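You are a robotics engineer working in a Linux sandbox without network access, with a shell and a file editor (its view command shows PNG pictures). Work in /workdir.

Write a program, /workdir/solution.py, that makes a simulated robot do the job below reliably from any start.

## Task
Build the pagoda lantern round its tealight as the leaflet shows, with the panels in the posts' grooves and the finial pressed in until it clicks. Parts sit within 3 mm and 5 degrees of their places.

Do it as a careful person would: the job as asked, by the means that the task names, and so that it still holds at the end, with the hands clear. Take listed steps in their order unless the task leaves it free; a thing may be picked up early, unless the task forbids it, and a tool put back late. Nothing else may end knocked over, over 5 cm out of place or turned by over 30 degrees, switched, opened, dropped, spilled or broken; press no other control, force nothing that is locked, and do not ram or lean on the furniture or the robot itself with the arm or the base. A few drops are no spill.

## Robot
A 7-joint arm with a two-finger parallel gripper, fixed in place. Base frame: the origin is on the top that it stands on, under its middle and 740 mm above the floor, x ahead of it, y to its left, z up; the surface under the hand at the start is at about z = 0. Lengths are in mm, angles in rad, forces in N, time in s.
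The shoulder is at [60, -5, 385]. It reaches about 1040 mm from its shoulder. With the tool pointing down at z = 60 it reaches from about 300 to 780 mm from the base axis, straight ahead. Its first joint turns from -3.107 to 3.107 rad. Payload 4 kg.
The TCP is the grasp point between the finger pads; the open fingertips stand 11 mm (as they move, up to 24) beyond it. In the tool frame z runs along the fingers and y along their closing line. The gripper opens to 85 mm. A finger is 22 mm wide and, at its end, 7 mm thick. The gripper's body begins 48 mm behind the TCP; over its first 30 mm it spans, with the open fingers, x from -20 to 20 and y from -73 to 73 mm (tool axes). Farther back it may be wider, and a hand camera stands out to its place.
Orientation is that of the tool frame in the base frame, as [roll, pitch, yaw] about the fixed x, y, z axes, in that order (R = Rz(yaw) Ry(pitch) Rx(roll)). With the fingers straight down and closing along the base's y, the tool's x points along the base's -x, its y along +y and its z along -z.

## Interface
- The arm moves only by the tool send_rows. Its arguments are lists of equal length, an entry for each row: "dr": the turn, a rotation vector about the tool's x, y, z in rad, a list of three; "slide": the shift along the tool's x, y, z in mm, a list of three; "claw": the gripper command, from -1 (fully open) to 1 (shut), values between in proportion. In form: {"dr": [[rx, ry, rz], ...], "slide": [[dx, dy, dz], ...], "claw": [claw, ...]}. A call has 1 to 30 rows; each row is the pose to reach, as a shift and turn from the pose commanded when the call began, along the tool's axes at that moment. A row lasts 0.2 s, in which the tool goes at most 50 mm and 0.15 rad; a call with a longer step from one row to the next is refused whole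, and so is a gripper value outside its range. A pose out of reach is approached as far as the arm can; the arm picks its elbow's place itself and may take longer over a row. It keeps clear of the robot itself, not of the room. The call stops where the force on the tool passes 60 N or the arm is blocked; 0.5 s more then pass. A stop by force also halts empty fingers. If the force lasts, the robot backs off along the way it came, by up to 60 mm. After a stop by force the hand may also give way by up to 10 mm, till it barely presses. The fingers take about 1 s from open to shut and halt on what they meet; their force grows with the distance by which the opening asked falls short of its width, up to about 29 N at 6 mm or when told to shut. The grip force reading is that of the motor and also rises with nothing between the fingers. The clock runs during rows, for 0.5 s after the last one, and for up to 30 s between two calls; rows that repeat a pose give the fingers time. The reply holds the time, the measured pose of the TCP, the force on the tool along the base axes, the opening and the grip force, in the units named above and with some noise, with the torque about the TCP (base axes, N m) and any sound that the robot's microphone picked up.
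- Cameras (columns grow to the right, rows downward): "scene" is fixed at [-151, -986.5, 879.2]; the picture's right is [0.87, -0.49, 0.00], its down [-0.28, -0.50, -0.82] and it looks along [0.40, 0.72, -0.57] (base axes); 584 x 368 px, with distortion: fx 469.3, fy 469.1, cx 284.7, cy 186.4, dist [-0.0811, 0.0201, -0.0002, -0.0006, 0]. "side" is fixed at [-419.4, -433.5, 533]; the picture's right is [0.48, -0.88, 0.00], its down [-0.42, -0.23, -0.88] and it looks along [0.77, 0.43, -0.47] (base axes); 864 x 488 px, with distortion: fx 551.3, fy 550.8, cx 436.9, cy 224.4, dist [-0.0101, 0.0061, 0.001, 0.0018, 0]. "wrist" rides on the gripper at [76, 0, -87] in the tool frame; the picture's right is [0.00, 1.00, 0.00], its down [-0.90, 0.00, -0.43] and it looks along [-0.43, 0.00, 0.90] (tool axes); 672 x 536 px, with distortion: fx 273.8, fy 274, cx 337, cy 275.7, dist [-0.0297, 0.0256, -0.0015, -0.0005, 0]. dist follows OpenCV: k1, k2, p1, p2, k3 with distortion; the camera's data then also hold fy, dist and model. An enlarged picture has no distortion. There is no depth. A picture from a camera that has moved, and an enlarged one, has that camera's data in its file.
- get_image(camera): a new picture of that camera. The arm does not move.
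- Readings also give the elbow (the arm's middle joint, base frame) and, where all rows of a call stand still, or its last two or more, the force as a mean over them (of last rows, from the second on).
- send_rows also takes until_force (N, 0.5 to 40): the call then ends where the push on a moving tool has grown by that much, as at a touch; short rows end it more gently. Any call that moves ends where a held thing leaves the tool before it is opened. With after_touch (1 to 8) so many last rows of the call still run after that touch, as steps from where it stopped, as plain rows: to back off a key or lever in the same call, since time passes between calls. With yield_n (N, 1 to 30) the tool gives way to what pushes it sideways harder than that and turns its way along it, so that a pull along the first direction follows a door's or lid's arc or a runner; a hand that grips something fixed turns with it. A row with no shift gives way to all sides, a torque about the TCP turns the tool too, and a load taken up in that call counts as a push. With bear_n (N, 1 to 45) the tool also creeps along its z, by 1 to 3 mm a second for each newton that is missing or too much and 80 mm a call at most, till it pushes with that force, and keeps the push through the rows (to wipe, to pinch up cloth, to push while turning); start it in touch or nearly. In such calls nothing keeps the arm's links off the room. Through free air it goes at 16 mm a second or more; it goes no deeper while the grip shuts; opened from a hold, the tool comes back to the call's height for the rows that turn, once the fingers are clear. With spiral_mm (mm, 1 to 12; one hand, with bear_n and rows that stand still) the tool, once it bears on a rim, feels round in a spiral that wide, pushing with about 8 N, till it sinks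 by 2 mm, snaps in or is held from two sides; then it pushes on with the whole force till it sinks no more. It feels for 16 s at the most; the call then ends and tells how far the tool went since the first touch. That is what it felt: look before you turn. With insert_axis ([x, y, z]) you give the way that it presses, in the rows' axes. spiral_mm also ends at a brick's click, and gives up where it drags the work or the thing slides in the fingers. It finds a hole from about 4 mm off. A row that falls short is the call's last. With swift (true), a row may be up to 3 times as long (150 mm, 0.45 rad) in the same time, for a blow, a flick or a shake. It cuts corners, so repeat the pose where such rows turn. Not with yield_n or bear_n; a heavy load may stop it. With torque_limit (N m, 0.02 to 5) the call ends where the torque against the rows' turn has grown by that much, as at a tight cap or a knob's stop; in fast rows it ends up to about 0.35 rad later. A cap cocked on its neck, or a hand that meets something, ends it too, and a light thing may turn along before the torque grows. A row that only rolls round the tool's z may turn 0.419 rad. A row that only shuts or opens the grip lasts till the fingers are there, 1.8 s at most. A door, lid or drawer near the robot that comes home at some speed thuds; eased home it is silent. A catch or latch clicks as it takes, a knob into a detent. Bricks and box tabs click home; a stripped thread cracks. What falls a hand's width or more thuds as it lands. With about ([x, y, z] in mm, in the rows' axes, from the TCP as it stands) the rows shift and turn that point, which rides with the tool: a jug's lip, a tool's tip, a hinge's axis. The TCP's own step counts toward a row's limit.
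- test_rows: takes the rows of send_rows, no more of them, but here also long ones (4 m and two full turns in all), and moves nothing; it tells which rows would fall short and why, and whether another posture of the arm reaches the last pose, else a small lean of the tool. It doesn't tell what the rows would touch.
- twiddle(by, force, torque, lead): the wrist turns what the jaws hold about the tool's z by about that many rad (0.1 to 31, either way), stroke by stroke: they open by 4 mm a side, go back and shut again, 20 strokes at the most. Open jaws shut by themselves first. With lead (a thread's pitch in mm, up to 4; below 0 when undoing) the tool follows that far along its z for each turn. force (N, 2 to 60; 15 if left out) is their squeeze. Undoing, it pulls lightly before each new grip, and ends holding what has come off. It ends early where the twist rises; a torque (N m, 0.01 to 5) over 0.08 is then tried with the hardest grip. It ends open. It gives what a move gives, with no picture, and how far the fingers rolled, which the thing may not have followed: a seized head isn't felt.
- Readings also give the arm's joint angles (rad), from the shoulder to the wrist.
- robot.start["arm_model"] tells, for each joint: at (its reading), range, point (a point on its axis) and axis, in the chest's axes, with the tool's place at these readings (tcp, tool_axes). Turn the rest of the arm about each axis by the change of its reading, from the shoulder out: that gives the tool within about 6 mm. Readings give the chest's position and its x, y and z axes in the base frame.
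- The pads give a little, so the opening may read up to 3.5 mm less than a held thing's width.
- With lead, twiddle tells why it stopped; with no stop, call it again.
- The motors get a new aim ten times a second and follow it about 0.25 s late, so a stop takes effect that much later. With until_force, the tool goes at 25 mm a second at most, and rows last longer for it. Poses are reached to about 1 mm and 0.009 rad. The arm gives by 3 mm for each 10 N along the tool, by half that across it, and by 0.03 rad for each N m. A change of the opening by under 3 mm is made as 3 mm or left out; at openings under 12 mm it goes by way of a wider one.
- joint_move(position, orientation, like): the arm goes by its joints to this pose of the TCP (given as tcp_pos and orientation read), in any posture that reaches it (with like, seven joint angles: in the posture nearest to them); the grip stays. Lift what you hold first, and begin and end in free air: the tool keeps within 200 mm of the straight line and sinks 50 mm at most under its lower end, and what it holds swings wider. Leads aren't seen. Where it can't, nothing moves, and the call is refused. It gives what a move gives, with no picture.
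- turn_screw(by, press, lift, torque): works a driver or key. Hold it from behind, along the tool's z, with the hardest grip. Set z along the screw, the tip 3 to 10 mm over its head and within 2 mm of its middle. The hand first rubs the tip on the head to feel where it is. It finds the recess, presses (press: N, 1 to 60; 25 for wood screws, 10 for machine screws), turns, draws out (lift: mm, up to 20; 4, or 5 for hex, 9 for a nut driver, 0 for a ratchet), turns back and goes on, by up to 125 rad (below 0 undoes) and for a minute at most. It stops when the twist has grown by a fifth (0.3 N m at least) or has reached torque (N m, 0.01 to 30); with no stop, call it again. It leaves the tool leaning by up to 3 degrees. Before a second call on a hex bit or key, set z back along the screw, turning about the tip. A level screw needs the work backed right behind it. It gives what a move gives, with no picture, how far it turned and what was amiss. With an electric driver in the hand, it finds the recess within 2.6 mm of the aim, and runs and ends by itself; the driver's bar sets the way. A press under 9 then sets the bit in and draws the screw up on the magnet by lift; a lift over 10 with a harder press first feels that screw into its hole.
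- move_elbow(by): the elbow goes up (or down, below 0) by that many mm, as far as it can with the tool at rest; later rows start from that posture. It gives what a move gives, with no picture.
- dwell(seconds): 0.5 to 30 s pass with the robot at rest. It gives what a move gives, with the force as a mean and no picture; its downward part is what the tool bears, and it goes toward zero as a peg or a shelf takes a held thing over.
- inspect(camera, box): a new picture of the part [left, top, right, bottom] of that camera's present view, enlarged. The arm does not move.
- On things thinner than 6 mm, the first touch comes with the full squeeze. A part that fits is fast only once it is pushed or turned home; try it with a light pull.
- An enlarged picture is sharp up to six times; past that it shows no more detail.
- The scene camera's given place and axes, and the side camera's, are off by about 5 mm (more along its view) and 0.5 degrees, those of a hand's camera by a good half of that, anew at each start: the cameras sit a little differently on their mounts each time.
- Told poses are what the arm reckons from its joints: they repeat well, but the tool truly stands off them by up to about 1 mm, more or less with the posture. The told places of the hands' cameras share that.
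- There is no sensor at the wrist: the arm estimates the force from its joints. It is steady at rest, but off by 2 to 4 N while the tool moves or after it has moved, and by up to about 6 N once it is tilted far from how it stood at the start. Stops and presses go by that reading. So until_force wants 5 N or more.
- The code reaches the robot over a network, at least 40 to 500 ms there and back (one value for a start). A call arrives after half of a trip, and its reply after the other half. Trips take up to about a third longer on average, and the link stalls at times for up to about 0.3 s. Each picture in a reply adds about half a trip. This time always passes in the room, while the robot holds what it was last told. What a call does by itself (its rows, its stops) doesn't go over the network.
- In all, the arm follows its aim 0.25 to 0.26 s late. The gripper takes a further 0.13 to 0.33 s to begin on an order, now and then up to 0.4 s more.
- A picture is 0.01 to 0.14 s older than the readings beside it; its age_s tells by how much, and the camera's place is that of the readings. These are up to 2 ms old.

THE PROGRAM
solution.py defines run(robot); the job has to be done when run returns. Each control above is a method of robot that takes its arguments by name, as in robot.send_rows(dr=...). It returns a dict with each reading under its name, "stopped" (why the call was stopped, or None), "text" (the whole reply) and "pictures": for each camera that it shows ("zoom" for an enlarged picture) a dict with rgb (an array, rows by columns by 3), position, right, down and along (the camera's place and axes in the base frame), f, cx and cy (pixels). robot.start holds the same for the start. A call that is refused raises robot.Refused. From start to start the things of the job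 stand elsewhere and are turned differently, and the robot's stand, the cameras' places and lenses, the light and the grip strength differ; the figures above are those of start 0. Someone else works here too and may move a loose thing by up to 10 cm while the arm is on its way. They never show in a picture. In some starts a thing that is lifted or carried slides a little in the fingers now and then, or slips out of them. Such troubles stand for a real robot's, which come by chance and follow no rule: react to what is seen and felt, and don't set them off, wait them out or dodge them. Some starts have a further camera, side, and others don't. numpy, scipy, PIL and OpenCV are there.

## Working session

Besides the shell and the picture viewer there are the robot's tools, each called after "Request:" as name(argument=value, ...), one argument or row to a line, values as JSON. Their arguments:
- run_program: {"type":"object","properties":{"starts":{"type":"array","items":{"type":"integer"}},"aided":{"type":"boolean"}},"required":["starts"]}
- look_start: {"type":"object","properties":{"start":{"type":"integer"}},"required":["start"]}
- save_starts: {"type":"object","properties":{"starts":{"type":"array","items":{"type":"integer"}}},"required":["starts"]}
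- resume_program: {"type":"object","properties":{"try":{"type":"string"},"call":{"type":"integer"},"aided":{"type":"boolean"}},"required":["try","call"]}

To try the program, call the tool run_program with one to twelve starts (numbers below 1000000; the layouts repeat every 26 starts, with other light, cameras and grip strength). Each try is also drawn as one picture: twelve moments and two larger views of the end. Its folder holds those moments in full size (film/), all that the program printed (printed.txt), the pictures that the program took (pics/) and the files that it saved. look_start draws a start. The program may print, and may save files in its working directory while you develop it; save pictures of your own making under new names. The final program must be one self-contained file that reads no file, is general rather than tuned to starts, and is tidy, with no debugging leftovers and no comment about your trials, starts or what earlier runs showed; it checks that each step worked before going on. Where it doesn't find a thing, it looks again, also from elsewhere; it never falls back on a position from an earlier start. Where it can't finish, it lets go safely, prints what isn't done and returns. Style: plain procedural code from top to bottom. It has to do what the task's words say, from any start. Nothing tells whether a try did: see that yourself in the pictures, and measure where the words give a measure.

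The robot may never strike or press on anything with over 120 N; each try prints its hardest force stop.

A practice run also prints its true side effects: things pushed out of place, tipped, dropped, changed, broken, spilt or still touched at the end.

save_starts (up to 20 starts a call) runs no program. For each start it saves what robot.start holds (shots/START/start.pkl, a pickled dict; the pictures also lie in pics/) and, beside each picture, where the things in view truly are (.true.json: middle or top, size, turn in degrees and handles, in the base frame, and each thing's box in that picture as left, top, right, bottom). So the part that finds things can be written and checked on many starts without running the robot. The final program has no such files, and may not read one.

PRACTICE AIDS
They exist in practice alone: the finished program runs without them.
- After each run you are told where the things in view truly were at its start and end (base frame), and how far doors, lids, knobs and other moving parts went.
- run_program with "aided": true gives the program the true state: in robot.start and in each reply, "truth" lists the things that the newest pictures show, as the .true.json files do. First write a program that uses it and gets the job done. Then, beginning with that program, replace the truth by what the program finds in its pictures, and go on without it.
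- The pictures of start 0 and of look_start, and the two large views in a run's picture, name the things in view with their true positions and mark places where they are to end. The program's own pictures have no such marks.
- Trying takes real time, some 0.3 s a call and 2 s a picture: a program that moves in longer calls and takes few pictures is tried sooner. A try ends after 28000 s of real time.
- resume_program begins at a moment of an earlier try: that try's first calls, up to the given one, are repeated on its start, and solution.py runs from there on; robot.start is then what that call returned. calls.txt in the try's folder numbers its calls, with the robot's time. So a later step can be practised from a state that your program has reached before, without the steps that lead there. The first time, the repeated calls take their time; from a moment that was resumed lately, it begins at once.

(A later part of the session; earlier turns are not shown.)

View /workdir/out/a.png

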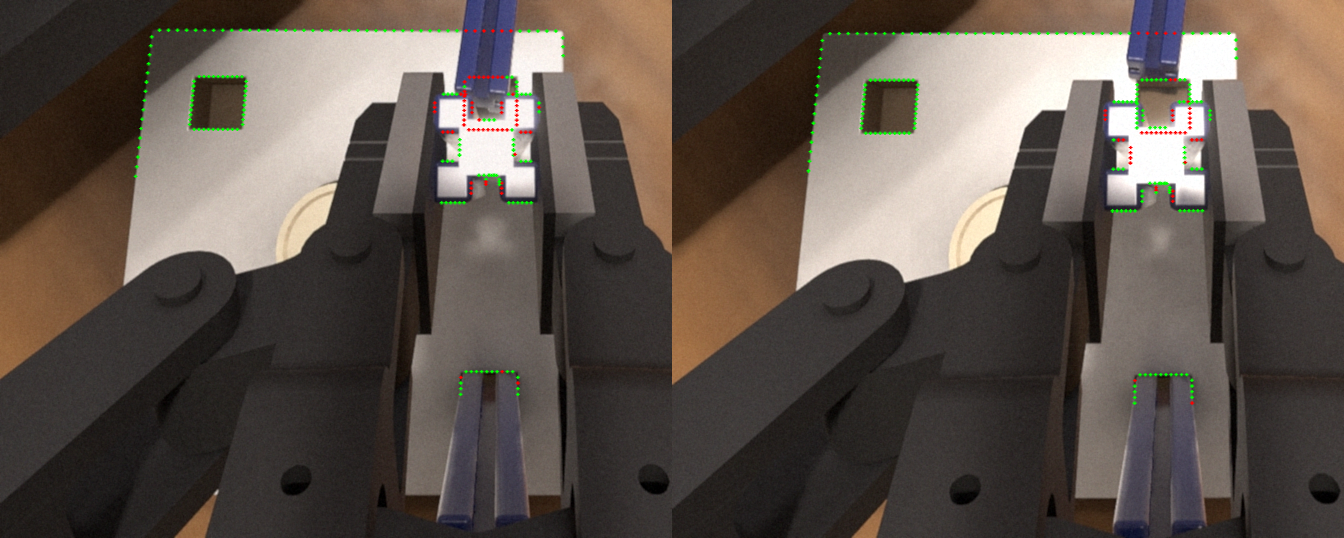

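```bash
cd /workdir; ls; ls dev dev/src; wc -l dev/src/*.py
```

```text
__pycache__
dev
out
pics
runs
shots
solution.py
start0
dev:
aid.py
build.sh
dims.py
ev.sh
fv.py
good_023.py
good_026.py
lg.sh
lib0.py
maps.py
meas.py
off.py
resume.sh
rp.py
sheet.py
src
st.py
sub.py
surv.py
t1.py
t10.py
t2.py
t3.py
t4.py
t5.py
t6.py
t7.py
t8.py
t9.py
why.py
x1.py

dev/src:
10_base.py
20_models.py
30_vision.py
40_room.py
50_arm.py
55_spot.py
60_find.py
70_handle.py
80_run.py
89_log.py
   80 dev/src/10_base.py
  150 dev/src/20_models.py
  299 dev/src/30_vision.py
   88 dev/src/40_room.py
  265 dev/src/50_arm.py
   74 dev/src/55_spot.py
  212 dev/src/60_find.py
  352 dev/src/70_handle.py
  179 dev/src/80_run.py
   82 dev/src/89_log.py
 1781 total
```

```bash
cd /workdir; cat dev/src/10_base.py dev/src/20_models.py dev/src/30_vision.py
```

```text
"""Build the pagoda lantern: tealight, posts, panels, large roof, upper storey, small roof, finial.

Lengths are in mm and angles in degrees unless a name says otherwise. A pose is a 4 x 4 matrix in
the base frame. A part's own frame has its origin in the middle of its foot and z upward.
"""
from collections import namedtuple
from itertools import product

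import cv2
import numpy as np
from scipy import ndimage, optimize
from scipy.spatial.transform import Rotation

S = {}


# ---------------------------------------------------------------- poses

def pose(x=0.0, y=0.0, z=0.0, yaw=0.0, pitch=0.0, roll=0.0):
    T = np.eye(4)
    T[:3, :3] = Rotation.from_euler('xyz', [roll, pitch, yaw], degrees=True).as_matrix()
    T[:3, 3] = x, y, z
    return T


def twist(d):
    """The pose of a shift d[:3] and a rotation vector d[3:] in rad."""
    T = np.eye(4)
    T[:3, :3] = Rotation.from_rotvec(d[3:]).as_matrix()
    T[:3, 3] = d[:3]
    return T


def untwist(T):
    return np.r_[T[:3, 3], Rotation.from_matrix(T[:3, :3]).as_rotvec()]


def inv(T):
    return np.linalg.inv(T)


def apply(T, points):
    return np.asarray(points, float) @ T[:3, :3].T + T[:3, 3]


def shifted(T, d):
    T = T.copy()
    T[:3, 3] += d
    return T


def raised(T, dz):
    return shifted(T, (0, 0, dz))


def heading(v):
    return float(np.degrees(np.arctan2(v[1], v[0])))


def wrap(angle, period=360.0):
    return (angle + period / 2) % period - period / 2


def norm(v):
    return np.linalg.norm(v, axis=-1)


def tilt(T):
    return float(np.degrees(np.arccos(np.clip(T[2, 2], -1, 1))))


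def turn_between(a, b):
    """The rotation vector that takes one unit vector to another."""
    axis = np.cross(a, b)
    return axis / (norm(axis) + 1e-12) * np.arctan2(norm(axis), a @ b)


def hand_pose(point, yaw, lean):
    """Fingers down, the camera's side toward yaw; a positive lean lowers the camera's side."""
    return pose(*point, yaw, lean, 180)


# ---------------------------------------------------------------- the kit's shapes
# An edge is a row: point, direction, the normals of its two faces, its rounding, and its kind.
# PLAIN edges show as a change of shade, OUTLINE edges also change colour where they bound the
# part in the picture, RIM edges always change colour toward their second face, and SMOOTH
# edges show only where they bound the part.

PLAIN, OUTLINE, RIM, SMOOTH = range(4)
X, Y, Z = np.eye(3)

PLINTH_TOP, SOCKET_AT, SOCKET_FLOOR, RECESS_FLOOR = 24.0, 44.1, 8.0, 18.0
POST_LENGTH, PANEL_WIDTH, PANEL_HEIGHT = 116.0, 79.0, 98.0
RACK_FLOOR, RACK_TOP = 8.0, 26.0
FINIAL_BALL = 21.3


def edge(points, face_a, face_b, kind, step=2.0, rounding=0.0):
    points = np.array(points, float)
    along = np.r_[0, np.cumsum(norm(np.diff(points, axis=0)))]
    count = max(1, int(round(along[-1] / step)))
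    ends = np.array([np.interp(np.linspace(0, along[-1], count + 1), along, c) for c in points.T]).T
    way = np.diff(ends, axis=0)
    rest = np.r_[face_a, face_b, rounding, kind]
    return np.hstack([(ends[1:] + ends[:-1]) / 2, way / norm(way)[:, None], np.tile(rest, (count, 1))])


def repeated(rows, times):
    """The edges together with their copies turned round the part's axis."""
    rows = np.vstack(rows)
    copies = []
    for k in range(times):
        copy = rows.copy()
        copy[:, :12] = apply(pose(yaw=360.0 * k / times), rows[:, :12].reshape(-1, 3)).reshape(-1, 12)
        copies.append(copy)
    return np.vstack(copies)


def moved(rows, d):
    return rows + np.r_[d, np.zeros(11)]


def square(half, z, face_a, face_b, kind, step=2.0, rounding=0.0):
    end = half - 0.8
    return repeated([edge([(half, -end, z), (half, end, z)], face_a, face_b, kind, step, rounding)], 4)


def circle(radius, z, face_a, face_b, kind, count, rounding=0.0):
    return repeated([edge([(radius, -0.1, z), (radius, 0.1, z)], face_a, face_b, kind, 1, rounding)], count)


def block(half_x, half_y, low, high, x=0.0, y=0.0):
    """A box as its middle and half sizes."""
    return np.array([x, y, (low + high) / 2, half_x, half_y, (high - low) / 2])


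def plinth_model():
    socket = moved(square(8.5, PLINTH_TOP, Z, -X, RIM, 1.5), (SOCKET_AT, SOCKET_AT, 0))
    return dict(edges=np.vstack([square(68, PLINTH_TOP, Z, X, RIM, 3), repeated([socket], 4),
                                 circle(20.15, PLINTH_TOP, Z, -X, RIM, 40)]),
                solids=[block(68, 68, 0, PLINTH_TOP)], colour='pale', turns=4)


def tealight_model(top=17.0, radius=19.0):
    flame = [(22.5, 3.75), (24.5, 3.65), (26.5, 3.2), (28.5, 2.55), (30.5, 1.8), (32.3, 0.95)]
    side = edge([(radius, 0, 1.5), (radius, 0, top - 1)], *[pose(yaw=a)[:3, 0] for a in (-3.75, 3.75)], SMOOTH, 1.5)
    return dict(edges=np.vstack([circle(radius, top, Z, X, OUTLINE, 72), circle(radius, 0.8, -Z, X, OUTLINE, 72),
                                 circle(17, top, Z, Z, PLAIN, 36), repeated([side], 48)]),
                balls=np.array(flame), solids=[block(13.4, 13.4, 0, top - 1)],
                hull=[block(19, 8, 0, top), block(8, 19, 0, top), block(15, 15, 0, top), block(4, 4, top, 33)],
                colour='pale', turns=0)


def post_model(rounding=0.9):
    rows = [edge([(8, 8, 2), (8, 8, POST_LENGTH - 2)], X, Y, OUTLINE, 2.5, rounding)]
    for z, face in ((POST_LENGTH, Z), (0, -Z)):
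        for s in (1, -1):
            rows.append(edge([(8, 3 * s, z), (8, 7 * s, z)], face, X, OUTLINE, 0.7, rounding))
            rows.append(edge([(4.8, 2 * s, z), (7, 2 * s, z)], face, -s * Y, PLAIN, 0.8, rounding))
        rows.append(edge([(4.05, -1.5, z), (4.05, 1.5, z)], face, X, PLAIN, 0.75))
    corners = [block(2.6, 2.6, 0.4, POST_LENGTH - 0.4, 5 * a, 5 * b) for a in (1, -1) for b in (1, -1)]
    return dict(edges=repeated(rows, 4), solids=corners + [block(4, 4, 0, POST_LENGTH)],
                hull=[block(8, 8, 0, POST_LENGTH)], colour='navy', turns=4)


def panel_model():
    w, h, t = PANEL_WIDTH / 2, PANEL_HEIGHT, 1.5
    rows = []
    for z, face in ((h, Z), (0, -Z)):
        rows.append(edge([(1 - w, t, z), (w - 1, t, z)], face, Y, OUTLINE, 2))
        rows.append(edge([(w, -1.1, z), (w, 1.1, z)], face, X, OUTLINE, 0.3))
    for s in (1, -1):
        rows.append(edge([(w, s * t, 1), (w, s * t, h - 1)], X, s * Y, OUTLINE, 2.5))
    return dict(edges=repeated(rows, 2), solids=[block(w, t, 0, h)], colour='pale', turns=2)


def roof_model(half, eave, sweep, neck, top, collar, hole, flare, lip, bevel=0.6, power=3.0):
    """half, eave, sweep: the eaves' half width, height and rise at the corners; neck, top, collar:
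    the collar's foot, top and half width; hole, flare: its opening's half width and chamfer."""
    u = np.linspace(-0.98, 0.98, 25)
    line = np.c_[np.full(25, half), half * u, eave + sweep * np.abs(u) ** power]
    rows = [edge(line, Z, X, RIM, half / 25),
            edge([(collar, collar, neck + 1), (collar, collar, top - 1)], X, Y, PLAIN, 2)]
    edges = np.vstack([repeated(rows, 4), square(collar, top, Z, X, PLAIN, collar / 8, bevel),
                       square(collar, neck, X, X, PLAIN, collar / 6),
                       square(hole, top - flare, Z, -X, RIM, max(hole / 8, 0.8))])
    steps = [block(collar + f * (half - collar), collar + f * (half - collar), eave - 2, eave + g * (neck - eave))
             for f, g in ((0.15, 0.7), (0.35, 0.4), (0.6, 0.15))]
    opening = hole + flare
    walls = [block((collar - opening) / 2, collar - 0.3, neck, top - 0.3, s * (collar + opening) / 2 - 0.3 * s)
             for s in (1, -1)]
    walls += [w[[1, 0, 2, 4, 3, 5]] for w in walls]
    return dict(edges=edges, solids=steps + walls + [block(half - 0.5, half - 0.5, eave - 2.5, eave - 0.5)],
                hull=steps + [block(half, half, eave - 3, eave + sweep), block(collar, collar, 0, top),
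                              block(lip, lip, 0, eave)], colour='pale', turns=4)


def storey_model(bevel=1.2):
    slope = (X + Z) / np.sqrt(2)
    rows = [edge([(21, 21, 2.5), (21, 21, 47.5)], X, Y, OUTLINE)]
    rings = [square(21 - bevel, 50, Z, slope, OUTLINE), square(21, 50 - bevel, slope, X, OUTLINE),
             square(21 - bevel, 0, -Z, slope * (1, 1, -1), OUTLINE), square(21, bevel, slope * (1, 1, -1), X, OUTLINE)]
    return dict(edges=np.vstack([repeated(rows, 4)] + rings),
                solids=[block(21, 21, bevel, 50 - bevel), block(21 - bevel, 21 - bevel, 0, 50)],
                colour='pale', turns=4)


def finial_model():
    """The finial is turned on a lathe: its outline is that of a chain of balls (height, radius)."""
    balls = [(4.2, 4), (5.6, 4), (7, 4), (FINIAL_BALL, 10.8), (36.4, 6.8), (41.3, 3.5), (43, 2.8), (44.8, 2), (47, 1.05)]
    return dict(edges=np.vstack([circle(8, 10.1, -Z, X, OUTLINE, 36), circle(2.7, 0, -Z, X, OUTLINE, 16)]),
                balls=np.array(balls, float), solids=[block(5.6, 5.6, 10.3, 14)],
                hull=[block(4, 4, 0, 10), block(9, 9, 10, 31), block(5, 5, 31, 47)], colour='gold', turns=0)


def holder_model():
    """The wooden block with a hole that is screwed to the table."""
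    return dict(edges=np.vstack([square(24, 20, Z, X, PLAIN), circle(4.8, 20, Z, -X, PLAIN, 24)]),
                solids=[block(24, 24, 0, 20)], colour='pit', turns=4)


MODELS = {'plinth': plinth_model(), 'tealight': tealight_model(), 'post': post_model(), 'panel': panel_model(),
          'large roof': roof_model(78, 11, 8.5, 39, 54, 27, 21.5, 0.6, 58.5, 0.0),
          'upper storey': storey_model(),
          'small roof': roof_model(52, 10, 6, 31, 45, 12, 4.25, 1.7, 27.5, 0.3),
          'finial': finial_model(), 'holder': holder_model()}
POLE = block(46, 46, 0, 1200, -46, 181)
STAND = [block(98, 177, 68, 101, 22, 43), block(50, 50, 0, 440, 60, 0), POLE,
         block(108, 50, 0, 68), block(50, 108, 0, 68), block(85, 85, 0, 68)]
KIT = {'plinth': 1, 'large roof': 1, 'small roof': 1, 'panel': 4, 'post': 4, 'upper storey': 1, 'tealight': 1, 'finial': 1}


# ---------------------------------------------------------------- pictures

def camera_pose(raw):
    T = np.eye(4)
    T[:3, :3] = Rotation.from_matrix(np.array([raw['right'], raw['down'], raw['along']]).T).as_matrix()
    T[:3, 3] = raw['position']
    return T


def picture(raw, on_hand):
    """A picture without distortion, with the hand's pose and opening if it rode on the hand."""
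    rgb, f = np.ascontiguousarray(raw['rgb'], np.uint8), float(raw['f'])
    if raw.get('dist') is not None:
        given = np.array([[f, 0, raw['cx']], [0, raw.get('fy', f), raw['cy']], [0, 0, 1]])
        wanted = np.array([[f, 0, raw['cx']], [0, f, raw['cy']], [0, 0, 1]])
        maps = cv2.initUndistortRectifyMap(given, np.array(raw['dist'], float), None, wanted, rgb.shape[1::-1], cv2.CV_32FC1)
        rgb = cv2.remap(rgb, *maps, cv2.INTER_LINEAR, borderMode=cv2.BORDER_REPLICATE)
    pic = dict(rgb=rgb.astype(np.float32), f=f, centre=np.array([raw['cx'], raw['cy']], float),
               told=camera_pose(raw), hand=None)
    if on_hand:
        pic.update(hand=pic['told'] @ inv(S['told mount']), gap=S['gap'])
        pic['hand'][:3, 3] = S['hand'][:3, 3]
        S['hand'] = pic['hand']
    return pic


def eye(pic):
    return pic['told'] if pic['hand'] is None else pic['hand'] @ S['mount']


def project(pic, points):
    local = apply(inv(eye(pic)), points)
    depth = np.maximum(local[..., 2:], 1e-3)
    return local[..., :2] / depth * pic['f'] + pic['centre']


def within(pic, uv, border=0):
    height, width = pic['rgb'].shape[:2]
    return ((uv[..., 0] >= border) & (uv[..., 0] <= width - 1 - border)
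            & (uv[..., 1] >= border) & (uv[..., 1] <= height - 1 - border))


def lookup(image, uv):
    u = np.clip(np.rint(uv[..., 0]), 0, image.shape[1] - 1).astype(np.intp)
    v = np.clip(np.rint(uv[..., 1]), 0, image.shape[0] - 1).astype(np.intp)
    return image[v, u]


def step_up(value, low, high):
    return np.clip((value - low) / (high - low), 0, 1)


def tones(pic):
    """Warmth and yellowness of each pixel, measured against the table's wood."""
    if 'tones' not in pic:
        r, g, b = np.log(cv2.GaussianBlur(np.float32(pic['rgb']), (0, 0), 0.7) + 6).transpose(2, 0, 1)
        red, blue = pic.get('wood') or S['wood']
        pic['tones'] = (r - b - red - blue, (g - b - blue) - 1.25 * (r - g - red))
    return pic['tones']


def colour(pic, name):
    """How much each pixel looks like that colour, from 0 to 1."""
    if name not in pic:
        warmth, yellow = tones(pic)
        if name == 'pale':
            found = step_up(warmth, 0.0, -0.45)
        elif name == 'blue':
            found = step_up(yellow, -0.02, -0.12) * step_up(warmth, -0.5, -0.7)
        elif name == 'navy':
            found = step_up(yellow, -0.08, -0.3) * step_up(warmth, 0.0, -0.3)
        elif name == 'pit':
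            grey = pic['rgb'].mean(axis=2).astype(np.uint8)
            wood = cv2.blur((warmth > -0.3).astype(np.float32), (21, 21))
            found = step_up(grey / (cv2.medianBlur(grey, 21) + 1.0), 0.8, 0.5) * step_up(wood, 0.7, 0.9)
        else:
            found = step_up(yellow, 0.12, 0.3) * step_up(warmth, -0.35, -0.1)
        pic[name] = found.astype(np.float32)
    return pic[name]


def fingertip(gap):
    """How far the fingertips stand beyond the TCP at that opening."""
    return float(np.sqrt(57.5 ** 2 - (gap / 2 - 5.7) ** 2) - 33.2)


def hand_boxes(gap):
    tip, inner = fingertip(gap), gap / 2
    boxes = [block(38, 40, -145, -70), block(20, 40, -75, -47)]
    for s in (1, -1):
        boxes += [block(11, 3.75, tip - 37.5, tip, y=s * (inner + 3.75)),
                  block(9, 4, tip - 37.5, tip - 6, y=s * (inner + 10)),
                  block(19.5, 16, -75, tip - 37, y=s * (inner + 16.5)),
                  block(14, 20, -90, tip - 45, y=s * min(inner + 26, 53))]
    return boxes


def corners(boxes):
    signs = np.array([(a, b, c) for a in (-1, 1) for b in (-1, 1) for c in (-1, 1)])
    return boxes[:, None, :3] + boxes[:, None, 3:] * signs


def fill_box(image, pic, box, value):
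    """Paint a box, given by its corners, into an image of the picture's size."""
    if (apply(inv(eye(pic)), box)[:, 2] > 5).all():
        cv2.fillConvexPoly(image, cv2.convexHull(np.rint(project(pic, box)).astype(np.int32)), float(value))
    return image


def unmasked(pic):
    """1 where the picture shows the room and 0 where it shows the hand or the robot's stand."""
    mask = np.ones(pic['rgb'].shape[:2], np.float32)
    for box in corners(np.array(STAND)):
        fill_box(mask, pic, np.minimum(box, (1e3, 1e3, 300)), 0)
    if pic['hand'] is not None:
        for box in apply(pic['hand'], corners(np.array(hand_boxes(pic['gap'])[1:]) + (0, 0, 0, 2, 2, 2))):
            fill_box(mask, pic, box, 0)
    return mask


def hidden(origin, points, T, boxes, margin):
    """Which points are hidden from the origin by these boxes, which stand at pose T."""
    if not len(points) or not len(boxes):
        return np.zeros(len(points), bool)
    back, boxes = inv(T), np.array(boxes)
    start = apply(back, origin)
    way = (apply(back, points) - start)[:, None]
    way = np.where(np.abs(way) < 1e-9, 1e-9, way)
    half = np.maximum(boxes[:, 3:] + margin, 0.05)
    a, b = (boxes[:, :3] - half - start) / way, (boxes[:, :3] + half - start) / way
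    enter, leave = np.minimum(a, b).max(axis=2), np.maximum(a, b).min(axis=2)
    return ((enter < leave) & (enter < 1) & (leave > 0)).any(axis=1)


def in_sight(pic, points, others=()):
    """Which points the picture shows, with the hand and the other things (pose, boxes) in the way."""
    origin = eye(pic)[:3, 3]
    seen = within(pic, project(pic, points), 4)
    if pic['hand'] is not None:
        seen[seen] = ~hidden(origin, points[seen], pic['hand'], hand_boxes(pic['gap']), 0.4)
    for T, boxes in others:
        seen[seen] = ~hidden(origin, points[seen], T, boxes, 0.5)
    return seen


# ---------------------------------------------------------------- fitting a shape to pictures

def ball_outlines(balls, origin):
    """Points, outward normals and directions of the outline of a chain of balls on the z axis."""
    rows = []
    for z, radius in balls:
        view = origin - z * Z
        distance = norm(view)
        view = view / distance
        a = np.cross(view, X if abs(view[0]) < 0.9 else Y)
        a /= norm(a)
        angle = np.linspace(0, 2 * np.pi, int(8 + 5 * radius), endpoint=False)[:, None]
        out = np.cos(angle) * a + np.sin(angle) * np.cross(view, a)
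        rows.append(np.hstack([z * Z + radius * (out + view * radius / distance), out, np.cross(view, out)]))
    return np.vstack(rows).reshape(-1, 3, 3).transpose(1, 0, 2)


def contour(pic, model, T, others=()):
    """The model's edges as the picture should show them: the points in the part's frame, their
    pixels, their normals in the picture (outward), and whether the colour changes across them."""
    origin = apply(inv(T), eye(pic)[:3, 3])
    rows = model['edges']
    point, way, face_a, face_b, rounding, kind = *rows[:, :12].reshape(-1, 4, 3).transpose(1, 0, 2), *rows[:, 12:].T
    view = origin - point
    view /= norm(view)[:, None]
    facing_a, facing_b = (face_a * view).sum(axis=1), (face_b * view).sum(axis=1)
    bounding = (facing_a > 0) != (facing_b > 0)
    across = np.cross(way, view)
    across /= norm(across)[:, None] + 1e-9
    between = face_a + face_b
    out = np.where(((kind == RIM) & ~bounding)[:, None], face_b - face_a, between)
    across *= np.where((across * out).sum(axis=1) < 0, -1, 1)[:, None]
    bulge = np.where(bounding[:, None], across, between / norm(between)[:, None])
    point = point + rounding[:, None] * (bulge - between)
    coloured = (kind == RIM) | ((kind != PLAIN) & bounding)
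    keep = (bounding | ((facing_a > 0) & (kind != SMOOTH))) & (np.abs((way * view).sum(axis=1)) < 0.99)
    point, way, across, coloured = point[keep], way[keep], across[keep], coloured[keep]
    if 'balls' in model:
        more, out, along = ball_outlines(model['balls'], origin)
        point, way, across = np.vstack([point, more]), np.vstack([way, along]), np.vstack([across, out])
        coloured = np.r_[coloured, np.ones(len(more), bool)]
        ray = (point - origin) / norm(point - origin)[:, None]
        miss = norm(np.cross(model['balls'][:, :1] * Z - origin, ray[:, None]))
        keep = (miss > model['balls'][:, 1] - 0.1).all(axis=1)
        point, way, across, coloured = point[keep], way[keep], across[keep], coloured[keep]
    keep = ~hidden(origin, point + 0.15 * across, np.eye(4), model['solids'], -0.1)
    keep &= in_sight(pic, apply(T, point), others)
    point, way, across, coloured = point[keep], way[keep], across[keep], coloured[keep]
    uv = project(pic, apply(T, point))
    along = project(pic, apply(T, point + 0.1 * way)) - uv
    normal = along[:, ::-1] * (1, -1) / (norm(along)[:, None] + 1e-12)
    normal *= np.where(((project(pic, apply(T, point + 0.1 * across)) - uv) * normal).sum(axis=1) < 0, -1, 1)[:, None]
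    return point, uv, normal, coloured


def pixel_motion(pic, T, points):
    """How the points' pixels move with a small shift and turn of the frame T that they are given in."""
    C = inv(eye(pic)) @ T
    local = apply(C, points)
    moves = np.concatenate([np.tile(np.eye(3), (len(points), 1, 1)), np.cross(np.eye(3), points[:, None])], axis=1)
    moves = moves @ C[:3, :3].T
    depth = local[:, None, 2:]
    return (pic['f'] * (moves[..., :2] - local[:, None, :2] * moves[..., 2:] / depth) / depth).transpose(0, 2, 1)


def edge_offsets(pic, uv, normal, reach):
    """How far along each normal the nearest clear edge lies, in pixels, and how strong it is."""
    steps = np.arange(-np.ceil(reach) - 3, np.ceil(reach) + 3.1, 0.5)
    profile = 0
    for side in (-1.2, 0, 1.2):
        at = (uv[:, None] + steps[:, None] * normal[:, None] + side * normal[:, None, ::-1] * (1, -1)).astype(np.float32)
        profile = profile + cv2.remap(pic['rgb'], at[..., 0], at[..., 1], cv2.INTER_LINEAR, borderMode=cv2.BORDER_REPLICATE) / 3
    slope = norm(ndimage.gaussian_filter1d(profile, 1.4, axis=1, order=1, mode='nearest')) * 2
    peak = (slope[:, 1:-1] >= slope[:, :-2]) & (slope[:, 1:-1] > slope[:, 2:]) & (np.abs(steps[1:-1]) <= reach)
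    merit = np.where(peak, slope[:, 1:-1] * np.exp(-(steps[1:-1] / reach) ** 2), 0)
    best, row = merit.argmax(axis=1) + 1, np.arange(len(uv))
    before, at, after = slope[row, best - 1], slope[row, best], slope[row, best + 1]
    offset = steps[best] + 0.25 * np.clip((after - before) / (2 * at - before - after + 1e-6), -1, 1)
    shade = np.clip(130 / (profile.mean(axis=(1, 2)) + 10), 1, 1.8)
    return offset, np.where(merit.max(axis=1) > 0, at * shade, 0)


def edge_energy(pic, blur):
    key = ('energy', blur)
    if key not in pic:
        smooth = cv2.GaussianBlur(pic['rgb'], (0, 0), 0.8)
        gx, gy = cv2.Sobel(smooth, -1, 1, 0, scale=1 / 8), cv2.Sobel(smooth, -1, 0, 1, scale=1 / 8)
        xx, xy, yy = (gx * gx).sum(axis=2), (gx * gy).sum(axis=2), (gy * gy).sum(axis=2)
        field = np.dstack([xx - yy, 2 * xy]) / (xx + yy + 60)[..., None]
        pic[key] = cv2.GaussianBlur(field, (0, 0), blur) * np.float32(np.hypot(blur, 1.5) / 1.5)
    return pic[key]


def search(pics, model, frame, local, spread, others):
    """The frame near this one at which the edges and colour borders of the part that stands at
    local in it agree best with the pictures."""
    rng = np.random.default_rng(0)
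    centre, width = np.zeros(6), spread.copy()
    for _ in range(4):
        tries = centre + rng.uniform(-2, 2, (2500, 6)) * width
        tries[0] = centre
        merit, samples = np.zeros(len(tries)), 0
        now = frame @ twist(centre)
        for pic in pics:
            point, uv, normal, coloured = contour(pic, model, now @ local, others)
            some = rng.permutation(len(point))[:160]
            if len(some) < 6:
                continue
            point, uv, normal, coloured = point[some], uv[some], normal[some], coloured[some]
            motion = pixel_motion(pic, now, apply(local, point))
            blur = float(np.clip(np.round(0.3 * np.median(norm(np.einsum('nij,ni->nj', motion, normal) * width))), 1, 6))
            at = (uv + np.tensordot(tries - centre, motion, (1, 2))).astype(np.float32)
            double = np.c_[normal[:, 0] ** 2 - normal[:, 1] ** 2, 2 * normal[:, 0] * normal[:, 1]]
            merit += np.minimum((lookup(edge_energy(pic, blur), at) * double).sum(axis=2), 1).sum(axis=1)
            paint = cv2.GaussianBlur(colour(pic, model['colour']), (0, 0), 0.6 * blur)
            out = normal[coloured] * (1 + blur)
            merit += 1.5 * np.maximum(lookup(paint, at[:, coloured] - out) - lookup(paint, at[:, coloured] + out), 0).sum(axis=1)
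            samples += len(some)
        centre = tries[np.argmax(merit / max(samples, 1) - 0.008 * ((tries / spread) ** 2).sum(axis=1))]
        width = width * 0.42
    return frame @ twist(centre)


def fit(pics, name, T, prior, spread, others=(), coarse=True):
    """Fit a part to pictures. spread says how far it may be from T, as three shifts and three
    turns of the frame prior. Gives its pose, the share of its edges that were found, and the
    information matrix of that frame."""
    model, local = MODELS[name], inv(prior) @ T
    spread = np.r_[spread[:3], np.radians(spread[3:])]
    frame = search(pics, model, prior, local, spread, others) if coarse else prior
    share, information = 0.0, np.diag(spread ** -2)
    for reach in (4, 3, 2.5, 2, 2):
        rows, offsets, strengths = [], [], []
        for pic in pics:
            point, uv, normal, _ = contour(pic, model, frame @ local, others)
            if len(point):
                offset, strength = edge_offsets(pic, uv, normal, reach)
                rows.append(np.einsum('nij,ni->nj', pixel_motion(pic, frame, apply(local, point)), normal))
                offsets.append(offset)
                strengths.append(strength)
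        if sum(map(len, rows)) < 12:
            return T, 0.0, information
        rows, offsets, strengths = np.vstack(rows), np.concatenate(offsets), np.concatenate(strengths)
        trust, away, change = step_up(strengths, 3, 16), untwist(inv(prior) @ frame), np.zeros(6)
        for scale in (reach, 0.5 * reach, 0.35 * reach):
            weight = trust / (1 + ((offsets - rows @ change) / scale) ** 2) ** 2
            information = rows.T @ (rows * weight[:, None]) + np.diag(spread ** -2)
            change = np.linalg.solve(information, rows.T @ (weight * offsets) - away / spread ** 2)
        frame = frame @ twist(change)
        close = np.abs(offsets - rows @ change) < np.maximum(1.0, 0.25 * norm(rows[:, :3]))
        share = float(np.mean(close & (strengths > 5)))
    return frame @ local, share, information
```

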